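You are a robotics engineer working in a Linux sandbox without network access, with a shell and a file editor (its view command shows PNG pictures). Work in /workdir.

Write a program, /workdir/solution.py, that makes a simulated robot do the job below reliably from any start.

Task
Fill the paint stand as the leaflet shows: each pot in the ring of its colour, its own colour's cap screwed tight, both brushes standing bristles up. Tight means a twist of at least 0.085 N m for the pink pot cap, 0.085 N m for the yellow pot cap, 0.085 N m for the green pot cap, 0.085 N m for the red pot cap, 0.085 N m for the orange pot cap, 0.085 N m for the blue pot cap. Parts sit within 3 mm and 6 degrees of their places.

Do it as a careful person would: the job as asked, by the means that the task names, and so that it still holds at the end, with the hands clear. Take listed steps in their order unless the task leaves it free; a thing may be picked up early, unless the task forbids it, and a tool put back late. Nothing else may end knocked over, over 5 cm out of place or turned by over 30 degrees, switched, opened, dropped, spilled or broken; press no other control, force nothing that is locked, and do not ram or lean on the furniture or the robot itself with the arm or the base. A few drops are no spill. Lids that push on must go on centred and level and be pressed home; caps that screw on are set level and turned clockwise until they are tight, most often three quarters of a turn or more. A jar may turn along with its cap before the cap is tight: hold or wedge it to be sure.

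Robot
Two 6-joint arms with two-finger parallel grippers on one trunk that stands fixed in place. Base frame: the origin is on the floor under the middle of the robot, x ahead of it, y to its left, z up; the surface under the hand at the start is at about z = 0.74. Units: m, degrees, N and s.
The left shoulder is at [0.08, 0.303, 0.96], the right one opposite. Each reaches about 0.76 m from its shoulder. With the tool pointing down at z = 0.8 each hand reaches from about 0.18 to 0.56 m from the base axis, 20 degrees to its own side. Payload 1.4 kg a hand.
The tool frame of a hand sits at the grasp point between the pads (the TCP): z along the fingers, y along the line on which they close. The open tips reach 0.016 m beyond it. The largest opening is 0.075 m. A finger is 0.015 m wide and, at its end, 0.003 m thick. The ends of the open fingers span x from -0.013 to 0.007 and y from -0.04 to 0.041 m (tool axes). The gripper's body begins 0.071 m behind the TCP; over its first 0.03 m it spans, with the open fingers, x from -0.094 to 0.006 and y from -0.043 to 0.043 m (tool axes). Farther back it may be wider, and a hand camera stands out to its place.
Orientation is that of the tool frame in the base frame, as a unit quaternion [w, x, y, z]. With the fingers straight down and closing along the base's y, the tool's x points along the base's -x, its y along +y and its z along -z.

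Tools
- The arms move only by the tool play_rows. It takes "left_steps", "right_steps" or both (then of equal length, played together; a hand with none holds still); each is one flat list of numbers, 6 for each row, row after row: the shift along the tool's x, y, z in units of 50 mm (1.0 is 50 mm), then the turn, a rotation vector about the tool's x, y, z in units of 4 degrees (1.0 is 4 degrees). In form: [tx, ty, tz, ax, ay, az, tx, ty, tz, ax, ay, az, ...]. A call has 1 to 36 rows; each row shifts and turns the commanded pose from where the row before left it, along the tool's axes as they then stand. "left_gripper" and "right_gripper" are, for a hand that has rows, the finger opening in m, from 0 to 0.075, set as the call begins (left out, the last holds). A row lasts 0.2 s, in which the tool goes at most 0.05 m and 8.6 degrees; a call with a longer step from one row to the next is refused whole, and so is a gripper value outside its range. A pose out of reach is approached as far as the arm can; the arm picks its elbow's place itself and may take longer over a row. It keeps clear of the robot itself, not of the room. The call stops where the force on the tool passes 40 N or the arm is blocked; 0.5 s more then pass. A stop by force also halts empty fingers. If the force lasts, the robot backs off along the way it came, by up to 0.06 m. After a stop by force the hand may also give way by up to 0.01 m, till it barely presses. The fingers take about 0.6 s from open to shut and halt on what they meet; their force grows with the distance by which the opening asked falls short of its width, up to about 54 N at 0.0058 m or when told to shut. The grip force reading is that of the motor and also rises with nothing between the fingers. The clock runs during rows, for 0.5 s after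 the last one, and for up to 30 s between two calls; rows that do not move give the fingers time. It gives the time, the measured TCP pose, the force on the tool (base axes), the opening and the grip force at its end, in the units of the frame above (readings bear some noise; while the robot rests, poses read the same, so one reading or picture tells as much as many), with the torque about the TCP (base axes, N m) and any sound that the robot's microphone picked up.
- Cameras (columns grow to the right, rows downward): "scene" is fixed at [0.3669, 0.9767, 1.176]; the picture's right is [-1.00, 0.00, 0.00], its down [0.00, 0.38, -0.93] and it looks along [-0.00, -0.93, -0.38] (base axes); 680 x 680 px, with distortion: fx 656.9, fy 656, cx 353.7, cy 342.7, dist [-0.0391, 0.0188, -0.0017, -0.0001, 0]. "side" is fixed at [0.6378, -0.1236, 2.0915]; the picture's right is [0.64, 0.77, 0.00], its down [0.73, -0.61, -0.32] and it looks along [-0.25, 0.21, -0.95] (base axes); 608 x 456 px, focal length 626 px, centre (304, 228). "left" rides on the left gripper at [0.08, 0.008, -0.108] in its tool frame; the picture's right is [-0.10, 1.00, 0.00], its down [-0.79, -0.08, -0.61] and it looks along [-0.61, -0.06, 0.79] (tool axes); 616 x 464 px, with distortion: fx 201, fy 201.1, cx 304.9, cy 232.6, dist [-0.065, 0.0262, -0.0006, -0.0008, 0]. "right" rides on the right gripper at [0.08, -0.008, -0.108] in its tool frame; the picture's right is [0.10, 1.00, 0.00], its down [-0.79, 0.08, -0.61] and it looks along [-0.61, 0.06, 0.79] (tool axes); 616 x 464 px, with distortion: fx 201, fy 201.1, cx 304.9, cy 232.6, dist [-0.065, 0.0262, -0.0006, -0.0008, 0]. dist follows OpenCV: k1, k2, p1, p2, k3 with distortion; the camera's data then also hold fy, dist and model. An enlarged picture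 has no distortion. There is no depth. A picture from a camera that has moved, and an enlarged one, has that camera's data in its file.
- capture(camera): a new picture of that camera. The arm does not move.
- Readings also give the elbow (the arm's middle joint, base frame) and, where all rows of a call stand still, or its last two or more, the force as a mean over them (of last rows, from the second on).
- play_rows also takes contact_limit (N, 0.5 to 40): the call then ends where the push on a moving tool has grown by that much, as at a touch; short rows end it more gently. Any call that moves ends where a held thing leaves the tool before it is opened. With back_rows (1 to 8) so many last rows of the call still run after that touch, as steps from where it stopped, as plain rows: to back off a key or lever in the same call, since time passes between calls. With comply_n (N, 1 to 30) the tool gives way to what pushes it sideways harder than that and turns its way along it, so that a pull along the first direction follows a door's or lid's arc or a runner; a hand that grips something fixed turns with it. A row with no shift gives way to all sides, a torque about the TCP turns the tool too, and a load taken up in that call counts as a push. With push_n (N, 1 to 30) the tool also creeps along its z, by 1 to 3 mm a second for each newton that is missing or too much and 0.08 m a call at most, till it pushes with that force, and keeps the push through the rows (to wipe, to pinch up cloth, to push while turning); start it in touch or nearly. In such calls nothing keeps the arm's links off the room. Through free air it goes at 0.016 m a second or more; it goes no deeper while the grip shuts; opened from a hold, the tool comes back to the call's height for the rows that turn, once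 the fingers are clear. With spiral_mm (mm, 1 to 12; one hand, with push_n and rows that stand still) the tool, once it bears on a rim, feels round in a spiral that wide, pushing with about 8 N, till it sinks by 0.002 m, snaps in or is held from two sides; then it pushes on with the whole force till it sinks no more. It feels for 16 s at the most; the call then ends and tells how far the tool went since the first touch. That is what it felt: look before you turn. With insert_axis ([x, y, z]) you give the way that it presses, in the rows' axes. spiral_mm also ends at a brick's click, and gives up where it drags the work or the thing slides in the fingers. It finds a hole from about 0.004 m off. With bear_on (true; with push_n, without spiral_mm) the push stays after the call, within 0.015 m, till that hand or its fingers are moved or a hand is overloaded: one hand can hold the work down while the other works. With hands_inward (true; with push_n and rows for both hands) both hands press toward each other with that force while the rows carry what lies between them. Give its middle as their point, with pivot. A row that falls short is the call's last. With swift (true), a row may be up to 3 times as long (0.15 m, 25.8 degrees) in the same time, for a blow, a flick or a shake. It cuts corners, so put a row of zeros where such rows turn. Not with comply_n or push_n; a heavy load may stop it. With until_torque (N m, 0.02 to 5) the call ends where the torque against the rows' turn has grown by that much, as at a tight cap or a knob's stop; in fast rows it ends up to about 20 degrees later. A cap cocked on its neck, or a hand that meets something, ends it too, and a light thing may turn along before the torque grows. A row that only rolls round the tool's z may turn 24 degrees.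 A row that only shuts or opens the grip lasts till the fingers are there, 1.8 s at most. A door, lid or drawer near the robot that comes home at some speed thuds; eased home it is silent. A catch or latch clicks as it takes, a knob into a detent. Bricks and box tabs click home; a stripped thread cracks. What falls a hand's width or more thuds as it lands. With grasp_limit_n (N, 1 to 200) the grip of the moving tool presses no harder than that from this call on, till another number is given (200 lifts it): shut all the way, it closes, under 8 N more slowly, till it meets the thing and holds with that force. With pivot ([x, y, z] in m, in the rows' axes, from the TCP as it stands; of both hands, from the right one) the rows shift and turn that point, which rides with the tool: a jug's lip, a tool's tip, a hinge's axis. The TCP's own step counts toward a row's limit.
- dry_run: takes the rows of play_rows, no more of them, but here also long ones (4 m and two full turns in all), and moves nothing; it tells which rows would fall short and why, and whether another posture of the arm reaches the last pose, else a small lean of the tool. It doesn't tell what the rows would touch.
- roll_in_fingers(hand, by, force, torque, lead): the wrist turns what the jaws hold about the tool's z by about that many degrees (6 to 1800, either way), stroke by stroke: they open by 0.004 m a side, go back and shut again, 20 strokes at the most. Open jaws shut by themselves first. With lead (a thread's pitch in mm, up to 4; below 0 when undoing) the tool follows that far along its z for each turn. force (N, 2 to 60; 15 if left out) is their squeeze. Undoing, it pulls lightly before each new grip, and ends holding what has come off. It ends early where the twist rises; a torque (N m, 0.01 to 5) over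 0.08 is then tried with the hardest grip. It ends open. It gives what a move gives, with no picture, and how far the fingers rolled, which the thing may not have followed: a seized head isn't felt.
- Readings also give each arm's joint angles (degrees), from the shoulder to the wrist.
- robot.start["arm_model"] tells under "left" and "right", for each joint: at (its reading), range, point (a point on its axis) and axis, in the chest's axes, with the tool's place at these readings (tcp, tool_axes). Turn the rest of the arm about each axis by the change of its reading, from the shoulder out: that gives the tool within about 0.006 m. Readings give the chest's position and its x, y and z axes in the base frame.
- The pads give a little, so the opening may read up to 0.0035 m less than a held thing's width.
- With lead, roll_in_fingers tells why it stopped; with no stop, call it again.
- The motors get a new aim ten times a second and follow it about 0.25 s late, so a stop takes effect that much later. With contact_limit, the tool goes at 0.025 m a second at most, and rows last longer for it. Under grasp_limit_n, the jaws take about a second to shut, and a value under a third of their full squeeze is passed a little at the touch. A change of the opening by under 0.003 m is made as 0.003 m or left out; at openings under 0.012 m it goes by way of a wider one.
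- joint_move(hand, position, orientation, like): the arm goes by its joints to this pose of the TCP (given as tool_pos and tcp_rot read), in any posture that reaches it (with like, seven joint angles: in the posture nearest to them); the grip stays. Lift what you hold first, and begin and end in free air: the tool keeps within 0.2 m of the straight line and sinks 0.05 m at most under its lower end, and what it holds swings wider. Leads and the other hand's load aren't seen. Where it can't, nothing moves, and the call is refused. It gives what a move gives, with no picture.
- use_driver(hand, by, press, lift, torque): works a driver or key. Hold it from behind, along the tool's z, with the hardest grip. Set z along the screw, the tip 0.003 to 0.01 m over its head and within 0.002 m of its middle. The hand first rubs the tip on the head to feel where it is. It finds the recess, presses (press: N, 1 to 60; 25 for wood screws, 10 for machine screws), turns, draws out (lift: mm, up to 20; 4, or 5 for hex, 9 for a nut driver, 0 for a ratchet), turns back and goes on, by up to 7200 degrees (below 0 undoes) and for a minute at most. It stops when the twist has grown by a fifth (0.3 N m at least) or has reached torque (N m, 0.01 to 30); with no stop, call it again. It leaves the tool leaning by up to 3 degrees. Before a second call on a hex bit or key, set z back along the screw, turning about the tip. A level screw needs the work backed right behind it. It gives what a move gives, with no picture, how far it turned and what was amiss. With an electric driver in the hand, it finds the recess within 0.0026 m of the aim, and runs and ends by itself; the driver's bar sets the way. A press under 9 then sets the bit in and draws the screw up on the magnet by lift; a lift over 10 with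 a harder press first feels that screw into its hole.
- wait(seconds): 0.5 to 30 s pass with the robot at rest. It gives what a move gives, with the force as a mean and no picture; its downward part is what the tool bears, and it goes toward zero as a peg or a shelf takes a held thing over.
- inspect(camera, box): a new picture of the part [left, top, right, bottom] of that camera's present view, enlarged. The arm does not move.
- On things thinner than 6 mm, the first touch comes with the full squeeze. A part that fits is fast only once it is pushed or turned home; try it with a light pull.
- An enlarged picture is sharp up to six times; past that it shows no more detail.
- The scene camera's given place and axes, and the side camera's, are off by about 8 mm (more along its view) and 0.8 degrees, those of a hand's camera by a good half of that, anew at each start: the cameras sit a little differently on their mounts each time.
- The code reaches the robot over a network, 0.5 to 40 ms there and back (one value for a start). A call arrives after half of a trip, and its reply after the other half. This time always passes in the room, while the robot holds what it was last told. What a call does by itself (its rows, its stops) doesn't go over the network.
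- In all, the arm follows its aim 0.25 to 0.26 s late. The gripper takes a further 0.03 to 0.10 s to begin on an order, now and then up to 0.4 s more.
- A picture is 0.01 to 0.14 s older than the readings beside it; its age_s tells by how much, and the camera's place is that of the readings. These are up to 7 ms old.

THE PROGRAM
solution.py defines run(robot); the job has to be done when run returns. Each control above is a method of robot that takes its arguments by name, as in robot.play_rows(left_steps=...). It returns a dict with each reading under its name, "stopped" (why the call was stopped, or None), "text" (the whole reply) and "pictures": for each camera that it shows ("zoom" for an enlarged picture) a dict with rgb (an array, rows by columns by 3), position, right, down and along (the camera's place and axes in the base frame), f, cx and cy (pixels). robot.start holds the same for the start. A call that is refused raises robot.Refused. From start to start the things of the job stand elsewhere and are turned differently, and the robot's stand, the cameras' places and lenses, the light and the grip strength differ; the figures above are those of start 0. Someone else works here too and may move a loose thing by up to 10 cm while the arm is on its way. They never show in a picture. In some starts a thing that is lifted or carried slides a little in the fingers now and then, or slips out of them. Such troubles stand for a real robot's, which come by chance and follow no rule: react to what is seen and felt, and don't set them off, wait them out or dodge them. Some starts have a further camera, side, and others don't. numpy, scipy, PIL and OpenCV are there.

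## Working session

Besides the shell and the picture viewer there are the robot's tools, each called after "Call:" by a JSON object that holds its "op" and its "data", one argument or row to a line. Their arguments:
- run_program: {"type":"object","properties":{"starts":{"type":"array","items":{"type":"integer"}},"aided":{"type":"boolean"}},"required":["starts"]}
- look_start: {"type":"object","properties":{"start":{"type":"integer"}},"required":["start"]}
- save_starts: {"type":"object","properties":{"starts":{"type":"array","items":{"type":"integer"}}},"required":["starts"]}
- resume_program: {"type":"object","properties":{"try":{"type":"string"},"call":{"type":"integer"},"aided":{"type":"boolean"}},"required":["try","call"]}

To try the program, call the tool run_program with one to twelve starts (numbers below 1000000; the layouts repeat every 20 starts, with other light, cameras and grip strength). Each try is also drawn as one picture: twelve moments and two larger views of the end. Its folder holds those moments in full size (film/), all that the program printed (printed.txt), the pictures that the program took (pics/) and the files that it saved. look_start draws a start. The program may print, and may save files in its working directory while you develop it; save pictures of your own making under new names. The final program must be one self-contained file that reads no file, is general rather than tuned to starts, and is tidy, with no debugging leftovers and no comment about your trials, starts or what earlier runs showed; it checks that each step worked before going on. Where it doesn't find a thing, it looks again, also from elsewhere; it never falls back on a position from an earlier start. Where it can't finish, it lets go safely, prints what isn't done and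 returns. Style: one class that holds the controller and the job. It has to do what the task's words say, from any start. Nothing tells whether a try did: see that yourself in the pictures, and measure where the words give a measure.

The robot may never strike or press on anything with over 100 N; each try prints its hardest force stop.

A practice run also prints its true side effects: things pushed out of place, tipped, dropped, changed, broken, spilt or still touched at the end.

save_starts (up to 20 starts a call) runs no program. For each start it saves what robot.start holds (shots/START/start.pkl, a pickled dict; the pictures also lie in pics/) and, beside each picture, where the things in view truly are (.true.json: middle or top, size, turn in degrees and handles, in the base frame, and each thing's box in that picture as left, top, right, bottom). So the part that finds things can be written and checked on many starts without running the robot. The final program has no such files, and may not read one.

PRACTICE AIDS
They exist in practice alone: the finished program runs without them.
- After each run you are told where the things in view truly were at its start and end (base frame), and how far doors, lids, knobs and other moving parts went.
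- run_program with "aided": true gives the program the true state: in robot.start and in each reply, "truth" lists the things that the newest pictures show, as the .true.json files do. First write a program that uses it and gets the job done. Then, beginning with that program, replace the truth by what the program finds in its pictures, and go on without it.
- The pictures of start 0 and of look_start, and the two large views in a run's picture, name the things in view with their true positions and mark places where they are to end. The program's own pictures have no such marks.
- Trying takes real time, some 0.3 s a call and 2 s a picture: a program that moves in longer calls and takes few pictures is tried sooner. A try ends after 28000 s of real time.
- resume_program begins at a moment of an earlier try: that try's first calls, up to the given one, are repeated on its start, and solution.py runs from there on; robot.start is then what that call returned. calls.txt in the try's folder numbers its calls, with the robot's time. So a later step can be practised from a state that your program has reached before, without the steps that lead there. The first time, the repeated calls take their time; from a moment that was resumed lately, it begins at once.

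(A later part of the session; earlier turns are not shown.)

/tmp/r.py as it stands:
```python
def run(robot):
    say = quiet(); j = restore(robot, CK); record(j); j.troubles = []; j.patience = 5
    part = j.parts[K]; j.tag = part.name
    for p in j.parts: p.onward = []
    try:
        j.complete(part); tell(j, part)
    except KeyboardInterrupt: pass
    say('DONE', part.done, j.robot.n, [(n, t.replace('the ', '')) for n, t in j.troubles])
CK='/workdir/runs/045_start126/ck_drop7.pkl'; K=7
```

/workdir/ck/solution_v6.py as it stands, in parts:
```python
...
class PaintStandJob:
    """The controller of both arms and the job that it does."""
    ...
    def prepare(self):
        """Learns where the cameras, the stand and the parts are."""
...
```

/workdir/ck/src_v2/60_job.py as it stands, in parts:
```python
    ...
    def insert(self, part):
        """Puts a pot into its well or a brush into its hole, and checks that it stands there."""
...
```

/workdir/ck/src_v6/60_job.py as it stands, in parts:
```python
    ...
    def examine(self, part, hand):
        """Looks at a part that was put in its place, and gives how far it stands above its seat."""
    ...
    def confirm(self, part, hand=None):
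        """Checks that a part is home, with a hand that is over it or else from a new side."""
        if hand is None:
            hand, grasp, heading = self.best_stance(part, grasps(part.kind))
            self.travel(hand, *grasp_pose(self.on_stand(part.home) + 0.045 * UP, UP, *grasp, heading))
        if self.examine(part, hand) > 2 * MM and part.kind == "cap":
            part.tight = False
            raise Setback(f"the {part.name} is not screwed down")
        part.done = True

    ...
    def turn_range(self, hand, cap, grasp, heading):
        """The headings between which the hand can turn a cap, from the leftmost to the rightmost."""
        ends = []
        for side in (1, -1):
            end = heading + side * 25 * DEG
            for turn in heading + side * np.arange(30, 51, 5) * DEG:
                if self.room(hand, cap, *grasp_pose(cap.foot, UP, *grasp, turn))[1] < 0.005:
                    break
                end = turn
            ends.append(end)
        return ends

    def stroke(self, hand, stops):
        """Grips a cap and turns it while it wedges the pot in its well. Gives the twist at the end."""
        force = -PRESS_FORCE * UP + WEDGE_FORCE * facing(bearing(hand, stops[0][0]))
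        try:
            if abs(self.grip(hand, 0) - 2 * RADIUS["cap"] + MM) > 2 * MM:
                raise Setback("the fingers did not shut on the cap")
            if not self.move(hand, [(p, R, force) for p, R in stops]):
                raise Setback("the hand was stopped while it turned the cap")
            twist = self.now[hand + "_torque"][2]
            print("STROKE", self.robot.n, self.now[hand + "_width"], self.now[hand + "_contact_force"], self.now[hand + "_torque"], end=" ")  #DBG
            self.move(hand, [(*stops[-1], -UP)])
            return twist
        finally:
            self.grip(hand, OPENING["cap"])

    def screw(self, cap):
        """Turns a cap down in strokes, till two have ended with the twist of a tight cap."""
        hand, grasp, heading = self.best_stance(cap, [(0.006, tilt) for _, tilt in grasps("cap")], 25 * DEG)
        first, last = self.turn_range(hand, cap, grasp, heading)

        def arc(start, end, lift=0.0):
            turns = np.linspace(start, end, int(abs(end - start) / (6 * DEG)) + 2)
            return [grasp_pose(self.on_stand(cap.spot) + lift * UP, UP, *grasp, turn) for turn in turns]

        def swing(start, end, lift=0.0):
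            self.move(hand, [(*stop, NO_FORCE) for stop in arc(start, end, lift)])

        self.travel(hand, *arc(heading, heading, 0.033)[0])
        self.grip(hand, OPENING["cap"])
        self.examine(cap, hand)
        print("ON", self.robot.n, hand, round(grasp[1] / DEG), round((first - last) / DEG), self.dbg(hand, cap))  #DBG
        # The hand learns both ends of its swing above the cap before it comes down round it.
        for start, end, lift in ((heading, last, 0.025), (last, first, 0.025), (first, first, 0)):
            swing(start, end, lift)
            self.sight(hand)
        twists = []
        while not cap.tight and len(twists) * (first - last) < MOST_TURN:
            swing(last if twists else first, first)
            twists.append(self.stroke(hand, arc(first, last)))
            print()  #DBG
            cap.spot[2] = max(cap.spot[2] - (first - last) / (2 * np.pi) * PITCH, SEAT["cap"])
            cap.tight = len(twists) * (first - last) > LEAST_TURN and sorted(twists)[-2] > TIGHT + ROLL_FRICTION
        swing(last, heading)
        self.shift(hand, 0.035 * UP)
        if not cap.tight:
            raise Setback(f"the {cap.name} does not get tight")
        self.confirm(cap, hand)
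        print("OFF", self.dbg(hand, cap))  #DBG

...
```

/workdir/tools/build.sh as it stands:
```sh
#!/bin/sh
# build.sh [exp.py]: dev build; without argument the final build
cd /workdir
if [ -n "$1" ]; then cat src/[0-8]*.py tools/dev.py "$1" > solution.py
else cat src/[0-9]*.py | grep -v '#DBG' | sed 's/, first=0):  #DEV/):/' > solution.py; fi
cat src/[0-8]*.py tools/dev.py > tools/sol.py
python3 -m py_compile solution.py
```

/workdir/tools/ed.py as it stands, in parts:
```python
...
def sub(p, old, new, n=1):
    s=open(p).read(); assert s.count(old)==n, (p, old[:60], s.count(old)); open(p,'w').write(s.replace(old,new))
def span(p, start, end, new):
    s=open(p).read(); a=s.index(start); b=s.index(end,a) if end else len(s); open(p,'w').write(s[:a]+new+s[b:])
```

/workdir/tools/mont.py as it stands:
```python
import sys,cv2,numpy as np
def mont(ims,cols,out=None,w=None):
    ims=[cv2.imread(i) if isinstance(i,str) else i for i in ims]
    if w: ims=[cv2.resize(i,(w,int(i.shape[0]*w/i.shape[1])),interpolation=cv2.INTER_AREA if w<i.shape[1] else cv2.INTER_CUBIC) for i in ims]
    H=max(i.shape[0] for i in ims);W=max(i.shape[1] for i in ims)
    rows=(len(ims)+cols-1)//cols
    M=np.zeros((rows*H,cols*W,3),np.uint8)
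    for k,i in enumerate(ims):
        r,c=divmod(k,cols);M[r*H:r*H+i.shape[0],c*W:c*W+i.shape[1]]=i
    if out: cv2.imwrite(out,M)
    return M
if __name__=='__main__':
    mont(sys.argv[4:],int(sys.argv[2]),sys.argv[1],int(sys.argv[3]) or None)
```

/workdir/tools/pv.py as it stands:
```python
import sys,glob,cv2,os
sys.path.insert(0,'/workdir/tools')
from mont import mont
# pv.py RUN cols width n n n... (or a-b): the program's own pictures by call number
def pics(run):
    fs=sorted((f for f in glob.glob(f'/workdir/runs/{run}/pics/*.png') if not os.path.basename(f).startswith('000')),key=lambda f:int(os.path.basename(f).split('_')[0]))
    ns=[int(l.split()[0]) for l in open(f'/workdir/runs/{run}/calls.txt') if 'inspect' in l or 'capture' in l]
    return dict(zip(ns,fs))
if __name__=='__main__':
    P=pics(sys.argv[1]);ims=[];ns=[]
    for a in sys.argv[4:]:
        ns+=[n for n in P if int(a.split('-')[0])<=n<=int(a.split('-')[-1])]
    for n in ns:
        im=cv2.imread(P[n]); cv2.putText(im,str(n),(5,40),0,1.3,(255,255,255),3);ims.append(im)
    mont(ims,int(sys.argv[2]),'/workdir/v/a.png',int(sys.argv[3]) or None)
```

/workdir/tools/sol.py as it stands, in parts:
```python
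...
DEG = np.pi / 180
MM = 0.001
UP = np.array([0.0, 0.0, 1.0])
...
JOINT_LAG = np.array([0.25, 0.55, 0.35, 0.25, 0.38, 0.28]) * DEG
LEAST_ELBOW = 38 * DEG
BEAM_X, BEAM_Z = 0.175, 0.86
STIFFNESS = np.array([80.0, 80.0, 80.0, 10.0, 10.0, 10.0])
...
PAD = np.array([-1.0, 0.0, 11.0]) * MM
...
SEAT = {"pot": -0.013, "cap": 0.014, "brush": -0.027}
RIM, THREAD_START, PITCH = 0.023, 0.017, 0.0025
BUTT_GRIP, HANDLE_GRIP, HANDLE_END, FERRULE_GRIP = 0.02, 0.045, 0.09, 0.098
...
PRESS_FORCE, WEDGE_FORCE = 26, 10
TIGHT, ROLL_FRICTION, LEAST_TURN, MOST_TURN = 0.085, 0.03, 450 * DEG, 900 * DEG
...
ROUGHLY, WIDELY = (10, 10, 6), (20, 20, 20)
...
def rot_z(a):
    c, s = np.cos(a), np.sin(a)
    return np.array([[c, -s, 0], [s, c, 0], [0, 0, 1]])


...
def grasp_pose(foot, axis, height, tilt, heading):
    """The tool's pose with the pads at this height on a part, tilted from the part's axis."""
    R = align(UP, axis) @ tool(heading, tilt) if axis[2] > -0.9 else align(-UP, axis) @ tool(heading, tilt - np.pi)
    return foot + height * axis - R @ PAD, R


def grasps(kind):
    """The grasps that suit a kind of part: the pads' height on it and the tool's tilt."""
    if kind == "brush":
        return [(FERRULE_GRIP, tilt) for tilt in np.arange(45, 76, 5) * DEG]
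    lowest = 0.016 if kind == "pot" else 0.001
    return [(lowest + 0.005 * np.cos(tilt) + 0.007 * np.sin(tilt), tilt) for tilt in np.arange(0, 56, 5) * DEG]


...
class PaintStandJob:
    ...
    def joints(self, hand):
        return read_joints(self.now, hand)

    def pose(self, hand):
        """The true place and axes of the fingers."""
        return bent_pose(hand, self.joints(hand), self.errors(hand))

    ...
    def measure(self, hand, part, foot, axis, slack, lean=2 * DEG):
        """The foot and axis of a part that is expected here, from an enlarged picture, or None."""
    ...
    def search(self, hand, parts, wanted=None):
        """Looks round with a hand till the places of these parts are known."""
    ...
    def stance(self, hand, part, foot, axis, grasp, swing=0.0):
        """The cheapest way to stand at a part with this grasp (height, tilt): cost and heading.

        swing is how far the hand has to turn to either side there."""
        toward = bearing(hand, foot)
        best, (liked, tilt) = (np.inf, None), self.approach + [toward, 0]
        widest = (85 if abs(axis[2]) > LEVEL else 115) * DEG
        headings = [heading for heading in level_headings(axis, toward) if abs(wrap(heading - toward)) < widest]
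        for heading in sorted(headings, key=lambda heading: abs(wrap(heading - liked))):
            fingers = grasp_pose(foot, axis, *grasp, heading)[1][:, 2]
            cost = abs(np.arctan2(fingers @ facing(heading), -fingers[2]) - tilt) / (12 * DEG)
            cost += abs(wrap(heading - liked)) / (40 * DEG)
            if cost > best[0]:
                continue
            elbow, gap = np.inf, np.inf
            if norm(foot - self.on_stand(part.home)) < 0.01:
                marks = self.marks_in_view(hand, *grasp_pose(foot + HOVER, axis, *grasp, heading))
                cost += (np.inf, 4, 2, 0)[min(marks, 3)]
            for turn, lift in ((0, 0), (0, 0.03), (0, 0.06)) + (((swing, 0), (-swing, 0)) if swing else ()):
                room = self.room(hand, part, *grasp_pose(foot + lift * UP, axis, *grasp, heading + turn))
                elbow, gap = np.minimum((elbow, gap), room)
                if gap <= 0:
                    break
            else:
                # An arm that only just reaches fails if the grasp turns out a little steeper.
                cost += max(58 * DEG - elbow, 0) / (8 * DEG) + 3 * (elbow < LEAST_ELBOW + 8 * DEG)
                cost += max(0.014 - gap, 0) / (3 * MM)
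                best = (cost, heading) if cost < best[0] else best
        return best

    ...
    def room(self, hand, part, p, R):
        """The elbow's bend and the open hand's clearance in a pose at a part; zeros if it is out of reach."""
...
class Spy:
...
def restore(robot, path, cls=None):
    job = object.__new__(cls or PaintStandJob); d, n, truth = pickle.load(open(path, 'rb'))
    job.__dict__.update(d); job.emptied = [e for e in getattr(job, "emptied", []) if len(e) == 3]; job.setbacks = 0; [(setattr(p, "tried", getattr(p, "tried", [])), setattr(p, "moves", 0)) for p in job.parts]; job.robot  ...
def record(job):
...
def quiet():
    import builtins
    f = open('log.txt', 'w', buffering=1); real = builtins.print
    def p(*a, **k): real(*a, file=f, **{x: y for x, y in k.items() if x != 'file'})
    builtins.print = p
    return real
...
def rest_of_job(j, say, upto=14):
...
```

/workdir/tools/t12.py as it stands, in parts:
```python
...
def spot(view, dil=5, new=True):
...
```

View /workdir/v/a.png

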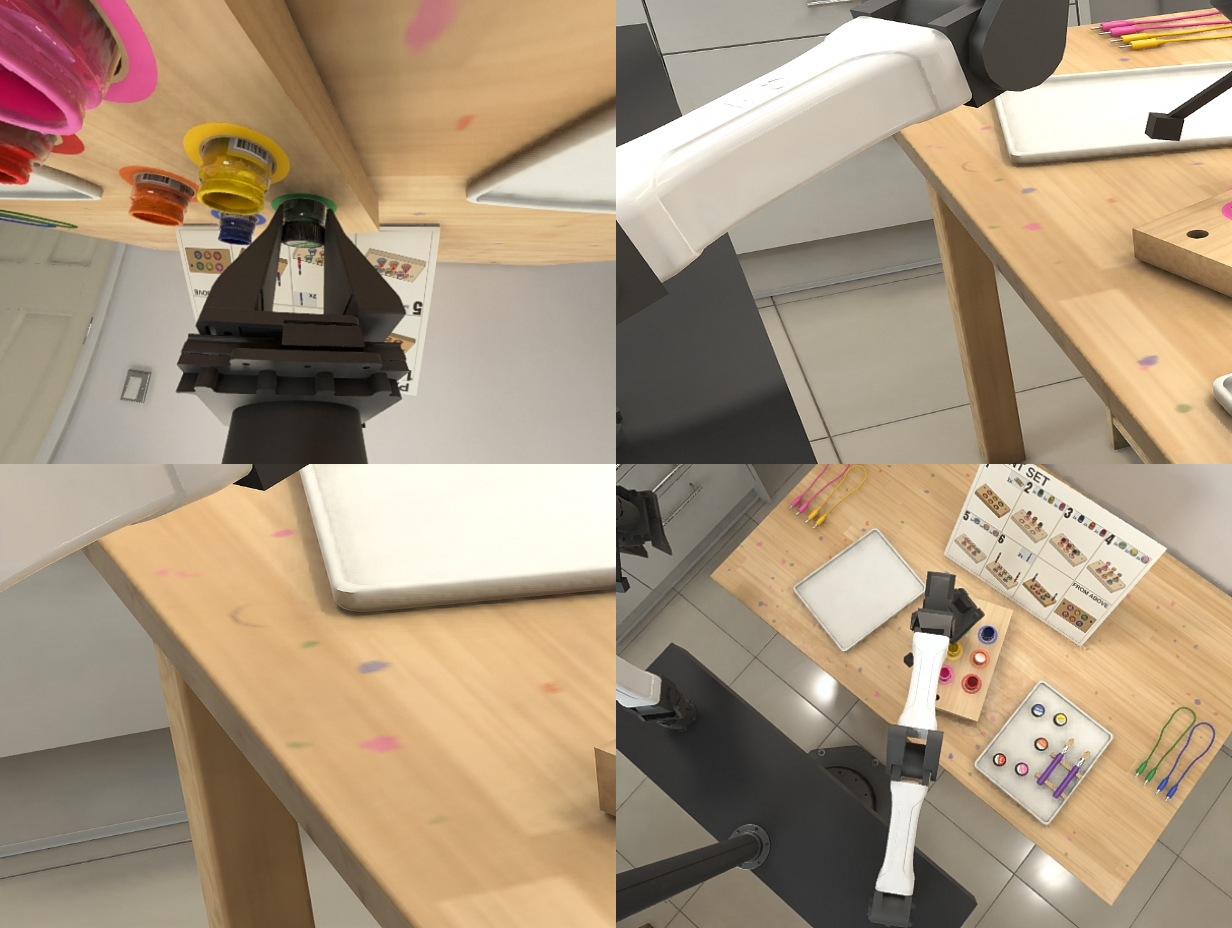

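```bash
cd /workdir; python3 - <<'E'
import sys,glob,cv2
sys.path.insert(0,'tools')
from mont import mont
from pv import pics
a=cv2.imread('runs/066_start710/pics/349_right.png')[170:275,235:375]
a=cv2.resize(a,(616,464),interpolation=cv2.INTER_CUBIC)
a=(255*(a/255.)**.6).astype('u1')
b=cv2.imread(pics('064_start710')[289])[210:360,100:300]; b=cv2.resize(b,(616,464),interpolation=cv2.INTER_CUBIC)
c=cv2.imread(pics('065_start710')[289])[210:360,100:300]; c=cv2.resize(c,(616,464),interpolation=cv2.INTER_CUBIC)
mont([a,b,c],3,'v/a.png',500)
E
grep -h -A12 "^ON" runs/0[56]*/log.txt | grep -c STROKE; python3 - <<'E'
import re,glob,numpy as np
rows=[]
for f in sorted(glob.glob('/workdir/runs/0[3-6]*/log.txt')):
    L=open(f).read().split('\n')
    for i,l in enumerate(L):
        if l.startswith('ON '):
            pre=[x for x in L[max(0,i-3):i] if x.startswith('EXAMINE')]
            j=i+1
            while j<len(L) and not L[j].startswith(('OFF','ON ','=====')): j+=1
            post=[x for x in L[i:j] if x.startswith('EXAMINE')]
            if not pre or not post or j>=len(L) or not L[j].startswith('OFF'): continue
            g=lambda x: float(re.search(r'\[(.*?)\]',x).group(1).split()[2])
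            try:
                m=re.search(r'rel (-?\d+)',l); n=re.search(r'rel (-?\d+)',L[j])
                turn=(int(m.group(1))-int(n.group(1)))%360 if m else -1
                rows.append((f.split('/')[-2],l.split()[3],g(pre[-1]),g(post[-1]),turn))
            except Exception as e: pass
for r in rows[-75:]: print(r,end=' ')
A=np.array([r[2:] for r in rows if int(r[0][:3])>=54]);print();print(len(A),A.mean(0),A.std(0),A.min(0),A.max(0),(A[:,0]-A[:,1]).std(),(A[:,0]-A[:,1]).min())
E
```

```text
267
('043_start102', '40', 2.5, 0.1, 315) ('043_start102', '30', 2.7, -0.2, 315) ('043_start102', '15', 2.8, 0.1, 320) ('043_start102', '35', 3.2, -0.0, 321) ('043_start102', '25', 2.6, -0.2, 320) ('043_start102', '15', 2.7, -0.2, 319) ('043_start103', '15', 2.6, 0.5, 315) ('043_start103', '15', 2.6, 0.2, 321) ('043_start103', '15', 2.6, 0.5, 318) ('043_start103', '25', 0.2, -0.1, 359) ('043_start103', '15', 2.8, 0.1, 317) ('043_start103', '15', 2.6, 0.2, 314) ('043_start104', '15', 3.2, 0.3, 323) ('043_start104', '15', 2.6, 0.1, 321) ('043_start104', '25', 2.7, 0.0, 320) ('043_start104', '15', 2.8, 0.6, 320) ('043_start104', '15', 2.5, -0.3, 322) ('043_start104', '30', 2.4, -0.1, 318) ('043_start105', '15', 2.3, 0.3, 324) ('043_start105', '25', 2.7, -0.3, 315) ('043_start105', '35', 2.4, -0.1, 322) ('043_start105', '25', 2.7, 0.2, 317) ('043_start105', '35', 2.7, -0.3, 313) ('043_start105', '40', 2.3, -0.3, 300) ('048_start126', '25', 2.7, 0.3, 318) ('054_start306', '15', 2.3, 0.8, 315) ('054_start306', '15', 2.7, 0.2, 318) ('054_start306', '15', 2.6, 0.3, 317) ('054_start306', '20', 2.7, -0.1, 320) ('054_start306', '15', 2.8, 0.3, 317) ('054_start306', '15', 3.3, 0.6, 319) ('054_start307', '25', 2.5, -0.2, 319) ('054_start307', '20', 2.6, -0.0, 318) ('054_start307', '15',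 2.6, 0.0, 315) ('054_start307', '15', 2.7, -0.2, 317) ('054_start307', '15', 2.4, 0.1, 321) ('054_start307', '15', 2.8, 0.4, 318) ('054_start312', '15', 2.5, 0.3, 318) ('054_start312', '15', 2.7, 0.1, 310) ('054_start312', '15', 2.8, 0.3, 317) ('054_start312', '15', 2.8, 0.2, 318) ('054_start312', '15', 2.9, 0.4, 319) ('054_start312', '15', 2.3, -0.0, 318) ('054_start314', '15', 2.7, 0.4, 315) ('054_start314', '15', 2.7, 0.1, 315) ('054_start314', '15', 2.6, -0.2, 321) ('054_start314', '20', 2.6, 0.3, 317) ('054_start314', '25', 2.5, -0.1, 316) ('054_start314', '20', 2.4, -0.2, 315) ('054_start315', '25', 2.9, 0.4, 324) ('054_start315', '20', 2.3, 0.1, 319) ('054_start315', '15', 2.9, 0.1, 321) ('054_start315', '15', 2.9, 0.4, 321) ('054_start315', '15', 2.7, 0.2, 321) ('054_start315', '15', 2.8, 0.1, 318) ('054_start318', '15', 2.9, 0.3, 318) ('054_start318', '25', 2.8, -0.2, 317) ('054_start318', '30', 2.6, 0.0, 317) ('054_start318', '15', 2.8, -0.1, 317) ('054_start318', '15', 2.6, -0.1, 313) ('054_start318', '20', 2.7, -0.5, 318) ('054_start319', '15', 3.3, 0.3, 322) ('054_start319', '15', 2.6, 0.1, 320) ('054_start319', '15', 2.4, 0.1, 317) ('054_start319', '15', 2.7, 0.1, 320) ('054_start319', '15', 2.5, 0.2, 320) ('054_start319', '15', 2.6, -0.2, 321) ('063_start602', '40', 2.5, -0.2, 318) ('063_start602', '30', 2.7, -0.4, 305) ('063_start602', '15', 2.8, -0.1, 317) ('063_start602', '40', -0.2, -0.2, 0) ('063_start613', '40', 2.6, -0.2, 320) ('063_start613', '40', 2.5, -0.3, 317) ('063_start613', '35', 2.7, 0.1, 315) ('065_start710', '40', 2.7, 0.2, 317) 
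50 [2.6160e+00 8.0000e-02 3.1132e+02] [ 0.45049306  0.25768197 44.57597559] [-0.2 -0.5  0. ] [  3.3   0.8 324. ] 0.4546471159041922 0.0
```

View /workdir/v/a.png

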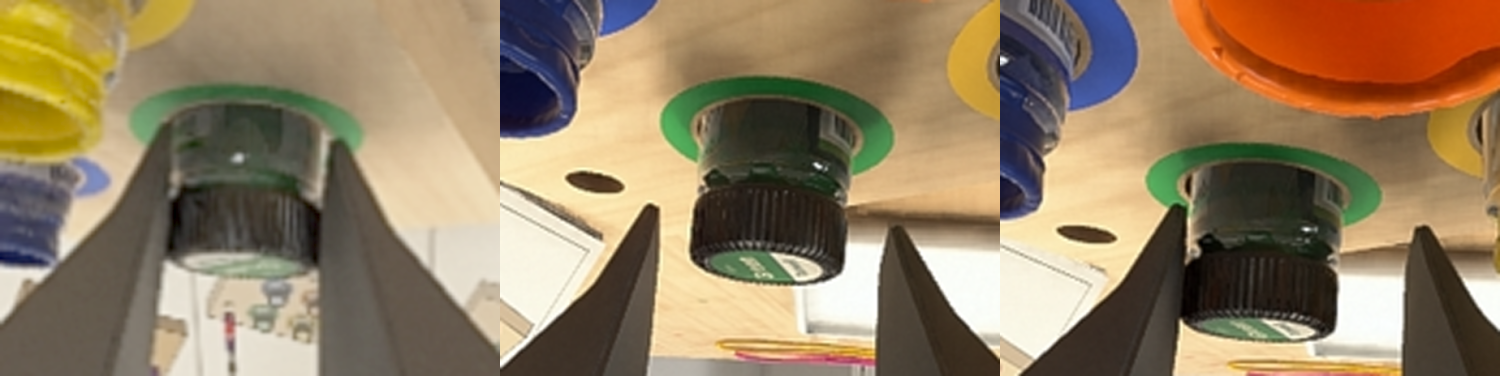

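```bash
cd /workdir; cat > solution.py <<'E'
def run(robot):
    r = robot.start
    print({k: v for k, v in r.items() if k in ('right_tool_pos', 'right_width', 'right_contact_force', 'right_joint angles')})
    robot.inspect(camera='right', box=[235, 170, 375, 275])
E
```

```text
(no output)
```

Call:
{"op": "resume_program", "data": {
  "try": "064_start710",
  "call": 311,
  "aided": true
}}

```text
start 710: the program ran to its end; ended at 456 s after 1 calls; force stops 0; side effects: pot green is still touched; pot cap green is still touched; picture: runs/067_start710/film.png
truly, at the start (base frame, m): paint stand middle [0.579, -0.087, 0.757], turned 20.0 degrees; pink paint pot middle [0.639, 0.258, 0.763], turned -52.0 degrees; yellow paint pot middle [0.482, 0.292, 0.763], turned -152.0 degrees; green paint pot middle [0.519, 0.223, 0.763], turned -94.0 degrees; red paint pot middle [0.62, 0.17, 0.763], turned -27.0 degrees; orange paint pot middle [0.463, 0.204, 0.763], turned -127.0 degrees; blue paint pot middle [0.56, 0.275, 0.763], turned -102.0 degrees; chubby brush middle [0.512, -0.407, 0.762], turned -90.0 degrees; chubby brush middle [0.512, -0.453, 0.762], turned -90.0 degrees; pink pot cap middle [0.449, -0.358, 0.751], turned -130.0 degrees; yellow pot cap middle [0.601, -0.359, 0.751], turned -50.0 degrees; green pot cap middle [0.509, -0.304, 0.751], turned -110.0 degrees; red pot cap middle [0.433, -0.303, 0.751], turned -150.0 degrees; orange pot cap middle [0.525, -0.358, 0.751], turned -90.0 degrees; blue pot cap middle [0.585, -0.305, 0.751], turned -70.0 degrees; pot tray middle [0.551, 0.231, 0.747], turned -102.0 degrees
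truly, at the end (base frame, m): paint stand middle [0.578, -0.087, 0.757], turned 20.0 degrees; pink paint pot middle [0.506, -0.076, 0.779], turned -90.0 degrees; yellow paint pot middle [0.566, -0.055, 0.779], turned 174.0 degrees; green paint pot middle [0.627, -0.033, 0.785], turned 13.0 degrees; red paint pot middle [0.53, -0.14, 0.779], turned -58.0 degrees; orange paint pot middle [0.589, -0.119, 0.779], turned -161.0 degrees; blue paint pot middle [0.649, -0.097, 0.779], turned -147.0 degrees; chubby brush middle [0.512, -0.407, 0.762], turned -90.0 degrees; chubby brush middle [0.512, -0.453, 0.762], turned -90.0 degrees; pink pot cap middle [0.449, -0.358, 0.751], turned -130.0 degrees; yellow pot cap middle [0.601, -0.359, 0.751], turned -50.0 degrees; green pot cap middle [0.626, -0.033, 0.802], turned -47.0 degrees; red pot cap middle [0.433, -0.303, 0.751], turned -150.0 degrees; orange pot cap middle [0.525, -0.358, 0.751], turned -90.0 degrees; blue pot cap middle [0.585, -0.305, 0.751], turned -70.0 degrees; paint set leaflet middle [0.867, -0.078, 0.873], turned -87.0 degrees
{'right_tool_pos': [0.6342, -0.0322, 0.8166], 'right_contact_force': [-10.3, -2.8, -0.3], 'right_width': 0.0303, 'right_joint angles': [20.0, 73.7, 0.0, 31.6, 40.5, 60.5, -44.5]}
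```

```bash
cd /workdir; cp ck/solution_v6.py solution.py; cp runs/067_start710/pics/*zoom.png v/a.png
```

```text
(no output)
```

View /workdir/v/a.png

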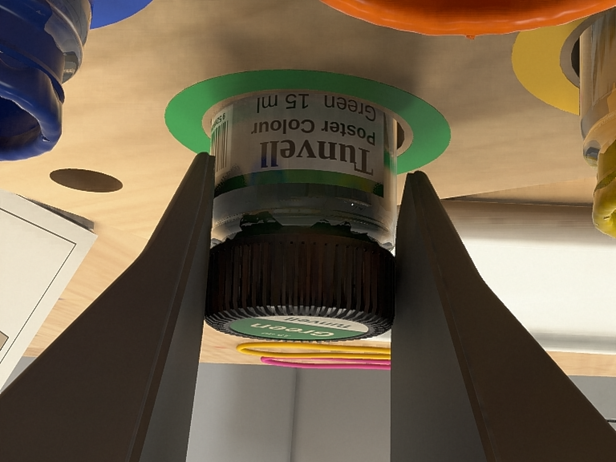

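```bash
cd /workdir/tools; cat > p77.py <<'E'
from ed import *
sub(G,'LEAST_ELBOW = 38 * DEG\n','LEAST_ELBOW, EASY_ELBOW = 38 * DEG, 46 * DEG\n')
sub(P,'3 * (elbow < LEAST_ELBOW + 8 * DEG)','3 * (elbow < EASY_ELBOW)')
sub(J,'''                if self.room(hand, cap, *grasp_pose(cap.foot, UP, *grasp, turn))[1] < 0.005:
''','''                elbow, gap = self.room(hand, cap, *grasp_pose(cap.foot, UP, *grasp, turn))
                if elbow < EASY_ELBOW or gap < 0.005:
''')
span(J,'    def stroke(self, hand, stops):','        force = -PRESS_FORCE','''    def pads_sunk(self, hand, cap):
        """How far the pads are seen to sit under their height on a cap."""
        p, R = self.pose(hand)
        foot = p + R @ PAD - CAP_GRIP * UP
        found = self.measure(hand, cap, foot, UP, (5, 5, 5)) or self.measure(hand, cap, foot, UP, WIDELY)
        print("PADS", self.robot.n, None if found is None else np.round((found[0] - foot) @ rot_z(np.arctan2(R[1, 1], R[0, 1]) - np.pi / 2) / MM, 1), round(self.joints(hand)[2] / DEG), self.dbg(hand, cap), end=" ")  #DBG
        return 0.0 if found is None else found[0][2] - foot[2]

    def stroke(self, hand, cap, stops):
        """Grips a cap and turns it while it wedges the pot in its well.
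        Gives the twist at the end, and how far the pads sit too low there."""
''')
sub(J,'''            twist = self.now[hand + "_torque"][2]
''','''            twist, sunk = self.now[hand + "_torque"][2], self.pads_sunk(hand, cap)
''')
sub(J,'''            return twist
''','''            return twist, sunk
''')
sub(J,'[(0.006, tilt) for _, tilt in grasps("cap")]','[(CAP_GRIP, tilt) for _, tilt in grasps("cap")]')
sub(G,'RIM, THREAD_START, PITCH = 0.023, 0.017, 0.0025','RIM, THREAD_START, PITCH, CAP_GRIP = 0.023, 0.017, 0.0025, 0.006')
span(J,'        twists = []\n','        swing(last, heading)','''        twists, lift = [], 0.0
        for count in range(int(MOST_TURN / (first - last)) + 1):
            swing(last if count else first, first, lift)
            print("START", round(self.joints(hand)[2] / DEG), end=" ")  #DBG
            twist, sunk = self.stroke(hand, cap, arc(first, last, lift))
            print("LIFT", round(lift / MM, 1))  #DBG
            lift += np.clip(sunk / 2, -2 * MM, 4 * MM) * (abs(sunk) > 2.5 * MM)
            # Fingers that reach down to the pot turn it too, so that such a stroke does not count.
            if sunk < 4.5 * MM:
                twists.append(twist)
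                cap.spot[2] = max(cap.spot[2] - (first - last) / (2 * np.pi) * PITCH, SEAT["cap"])
            cap.tight = len(twists) * (first - last) > LEAST_TURN and sorted(twists)[-2] > TIGHT + ROLL_FRICTION
            if cap.tight:
                break
''')
sub(J,'self.examine(part, hand) > 2 * MM and part.kind','self.examine(part, hand) > MM and part.kind')
E
cat ed.py; python3 p77.py; cd ..; sed -n 255,335p src/60_job.py; cat exp/r.py
```

```text
G,V,T,C,P,J,W=['/workdir/src/'+n for n in '10_geometry.py 20_vision.py 30_parts.py 40_control.py 50_plan.py 60_job.py 90_run.py'.split()]
def sub(p, old, new, n=1):
    s=open(p).read(); assert s.count(old)==n, (p, old[:60], s.count(old)); open(p,'w').write(s.replace(old,new))
def span(p, start, end, new):
    s=open(p).read(); a=s.index(start); b=s.index(end,a) if end else len(s); open(p,'w').write(s[:a]+new+s[b:])

    def turn_range(self, hand, cap, grasp, heading):
        """The headings between which the hand can turn a cap, from the leftmost to the rightmost."""
        ends = []
        for side in (1, -1):
            end = heading + side * 25 * DEG
            for turn in heading + side * np.arange(30, 51, 5) * DEG:
                elbow, gap = self.room(hand, cap, *grasp_pose(cap.foot, UP, *grasp, turn))
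                if elbow < EASY_ELBOW or gap < 0.005:
                    break
                end = turn
            ends.append(end)
        return ends

    def pads_sunk(self, hand, cap):
        """How far the pads are seen to sit under their height on a cap."""
        p, R = self.pose(hand)
        foot = p + R @ PAD - CAP_GRIP * UP
        found = self.measure(hand, cap, foot, UP, (5, 5, 5)) or self.measure(hand, cap, foot, UP, WIDELY)
        print("PADS", self.robot.n, None if found is None else np.round((found[0] - foot) @ rot_z(np.arctan2(R[1, 1], R[0, 1]) - np.pi / 2) / MM, 1), round(self.joints(hand)[2] / DEG), self.dbg(hand, cap), end=" ")  #DBG
        return 0.0 if found is None else found[0][2] - foot[2]

    def stroke(self, hand, cap, stops):
        """Grips a cap and turns it while it wedges the pot in its well.
        Gives the twist at the end, and how far the pads sit too low there."""
        force = -PRESS_FORCE * UP + WEDGE_FORCE * facing(bearing(hand, stops[0][0]))
        try:
            if abs(self.grip(hand, 0) - 2 * RADIUS["cap"] + MM) > 2 * MM:
                raise Setback("the fingers did not shut on the cap")
            if not self.move(hand, [(p, R, force) for p, R in stops]):
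                raise Setback("the hand was stopped while it turned the cap")
            twist, sunk = self.now[hand + "_torque"][2], self.pads_sunk(hand, cap)
            print("STROKE", self.robot.n, self.now[hand + "_width"], self.now[hand + "_contact_force"], self.now[hand + "_torque"], end=" ")  #DBG
            self.move(hand, [(*stops[-1], -UP)])
            return twist, sunk
        finally:
            self.grip(hand, OPENING["cap"])

    def screw(self, cap):
        """Turns a cap down in strokes, till two have ended with the twist of a tight cap."""
        hand, grasp, heading = self.best_stance(cap, [(CAP_GRIP, tilt) for _, tilt in grasps("cap")], 25 * DEG)
        first, last = self.turn_range(hand, cap, grasp, heading)

        def arc(start, end, lift=0.0):
            turns = np.linspace(start, end, int(abs(end - start) / (6 * DEG)) + 2)
            return [grasp_pose(self.on_stand(cap.spot) + lift * UP, UP, *grasp, turn) for turn in turns]

        def swing(start, end, lift=0.0):
            self.move(hand, [(*stop, NO_FORCE) for stop in arc(start, end, lift)])

        self.travel(hand, *arc(heading, heading, 0.033)[0])
        self.grip(hand, OPENING["cap"])
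        self.examine(cap, hand)
        print("ON", self.robot.n, hand, round(grasp[1] / DEG), round((first - last) / DEG), self.dbg(hand, cap))  #DBG
        # The hand learns both ends of its swing above the cap before it comes down round it.
        for start, end, lift in ((heading, last, 0.025), (last, first, 0.025), (first, first, 0)):
            swing(start, end, lift)
            self.sight(hand)
        twists, lift = [], 0.0
        for count in range(int(MOST_TURN / (first - last)) + 1):
            swing(last if count else first, first, lift)
            print("START", round(self.joints(hand)[2] / DEG), end=" ")  #DBG
            twist, sunk = self.stroke(hand, cap, arc(first, last, lift))
            print("LIFT", round(lift / MM, 1))  #DBG
            lift += np.clip(sunk / 2, -2 * MM, 4 * MM) * (abs(sunk) > 2.5 * MM)
            # Fingers that reach down to the pot turn it too, so that such a stroke does not count.
            if sunk < 4.5 * MM:
                twists.append(twist)
                cap.spot[2] = max(cap.spot[2] - (first - last) / (2 * np.pi) * PITCH, SEAT["cap"])
            cap.tight = len(twists) * (first - last) > LEAST_TURN and sorted(twists)[-2] > TIGHT + ROLL_FRICTION
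            if cap.tight:
                break
        swing(last, heading)
        self.shift(hand, 0.035 * UP)
        if not cap.tight:
            raise Setback(f"the {cap.name} does not get tight")
        self.confirm(cap, hand)
        print("OFF", self.dbg(hand, cap))  #DBG

    # ------------------------------------------------------------ from hand to hand

def run(robot):
    say = quiet(); j = restore(robot, CK); record(j); j.troubles = []; j.patience = PATIENCE
    rest_of_job(j, say, UPTO)
```

```bash
cd /workdir; cat > exp/e20.py <<'E'
def run(robot):
    j = restore(robot, '/workdir/runs/065_start710/ck_6.pkl'); j.now = robot.start
    cap = j.parts[6]; cap.spot = cap.home.copy(); j.robot.truth = {}
    print(j.pads_sunk('right', cap))
E
tools/build.sh exp/e20.py
```

```text
(no output)
```

Call:
{"op": "resume_program", "data": {
  "try": "064_start710",
  "call": 307,
  "aided": false
}}

```text
start 710: the program ran to its end; ended at 445 s after 2 calls; force stops 0; side effects: pot green is still touched; pot cap green is still touched; picture: runs/068_start710/film.png
truly, at the start (base frame, m): paint stand middle [0.579, -0.087, 0.757], turned 20.0 degrees; pink paint pot middle [0.639, 0.258, 0.763], turned -52.0 degrees; yellow paint pot middle [0.482, 0.292, 0.763], turned -152.0 degrees; green paint pot middle [0.519, 0.223, 0.763], turned -94.0 degrees; red paint pot middle [0.62, 0.17, 0.763], turned -27.0 degrees; orange paint pot middle [0.463, 0.204, 0.763], turned -127.0 degrees; blue paint pot middle [0.56, 0.275, 0.763], turned -102.0 degrees; chubby brush middle [0.512, -0.407, 0.762], turned -90.0 degrees; chubby brush middle [0.512, -0.453, 0.762], turned -90.0 degrees; pink pot cap middle [0.449, -0.358,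 0.751], turned -130.0 degrees; yellow pot cap middle [0.601, -0.359, 0.751], turned -50.0 degrees; green pot cap middle [0.509, -0.304, 0.751], turned -110.0 degrees; red pot cap middle [0.433, -0.303, 0.751], turned -150.0 degrees; orange pot cap middle [0.525, -0.358, 0.751], turned -90.0 degrees; blue pot cap middle [0.585, -0.305, 0.751], turned -70.0 degrees; pot tray middle [0.551, 0.231, 0.747], turned -102.0 degrees
truly, at the end (base frame, m): paint stand middle [0.578, -0.087, 0.757], turned 20.0 degrees; pink paint pot middle [0.506, -0.076, 0.779], turned -90.0 degrees; yellow paint pot middle [0.566, -0.055, 0.779], turned 174.0 degrees; green paint pot middle [0.627, -0.032, 0.779], turned 11.0 degrees; red paint pot middle [0.531, -0.14, 0.779], turned -58.0 degrees; orange paint pot middle [0.589, -0.119, 0.779], turned -161.0 degrees; blue paint pot middle [0.65, -0.097, 0.779], turned -147.0 degrees; chubby brush middle [0.512, -0.407, 0.762], turned -90.0 degrees; chubby brush middle [0.512, -0.453, 0.762], turned -90.0 degrees; pink pot cap middle [0.449, -0.358, 0.751], turned -130.0 degrees; yellow pot cap middle [0.601, -0.359, 0.751], turned -50.0 degrees; green pot cap middle [0.627, -0.032, 0.796], turned -50.0 degrees; red pot cap middle [0.433, -0.303, 0.751], turned -150.0 degrees; orange pot cap middle [0.525, -0.358, 0.751], turned -90.0 degrees; blue pot cap middle [0.585, -0.305, 0.751], turned -70.0 degrees; paint set leaflet middle [0.867, -0.078, 0.873], turned -87.0 degrees
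MEASURE 251 green cap (5, 5, 5) None 
MEASURE 252 green cap (20, 20, 20) (array([ 6.3, -1.5, 11.3]), np.float64(0.8)) 
PADS 252 [ 6.5  0.1 11.3] 39  0.011322038107572818
```

```bash
cd /workdir; cat > exp/e19.py <<'E'
def run(robot):
    say = quiet(); j = PaintStandJob(Spy(robot)); record(j); j.patience = 20
    j.prepare(); rest_of_job(j, say, 12)
E
tools/build.sh exp/e19.py
```

```text
(no output)
```

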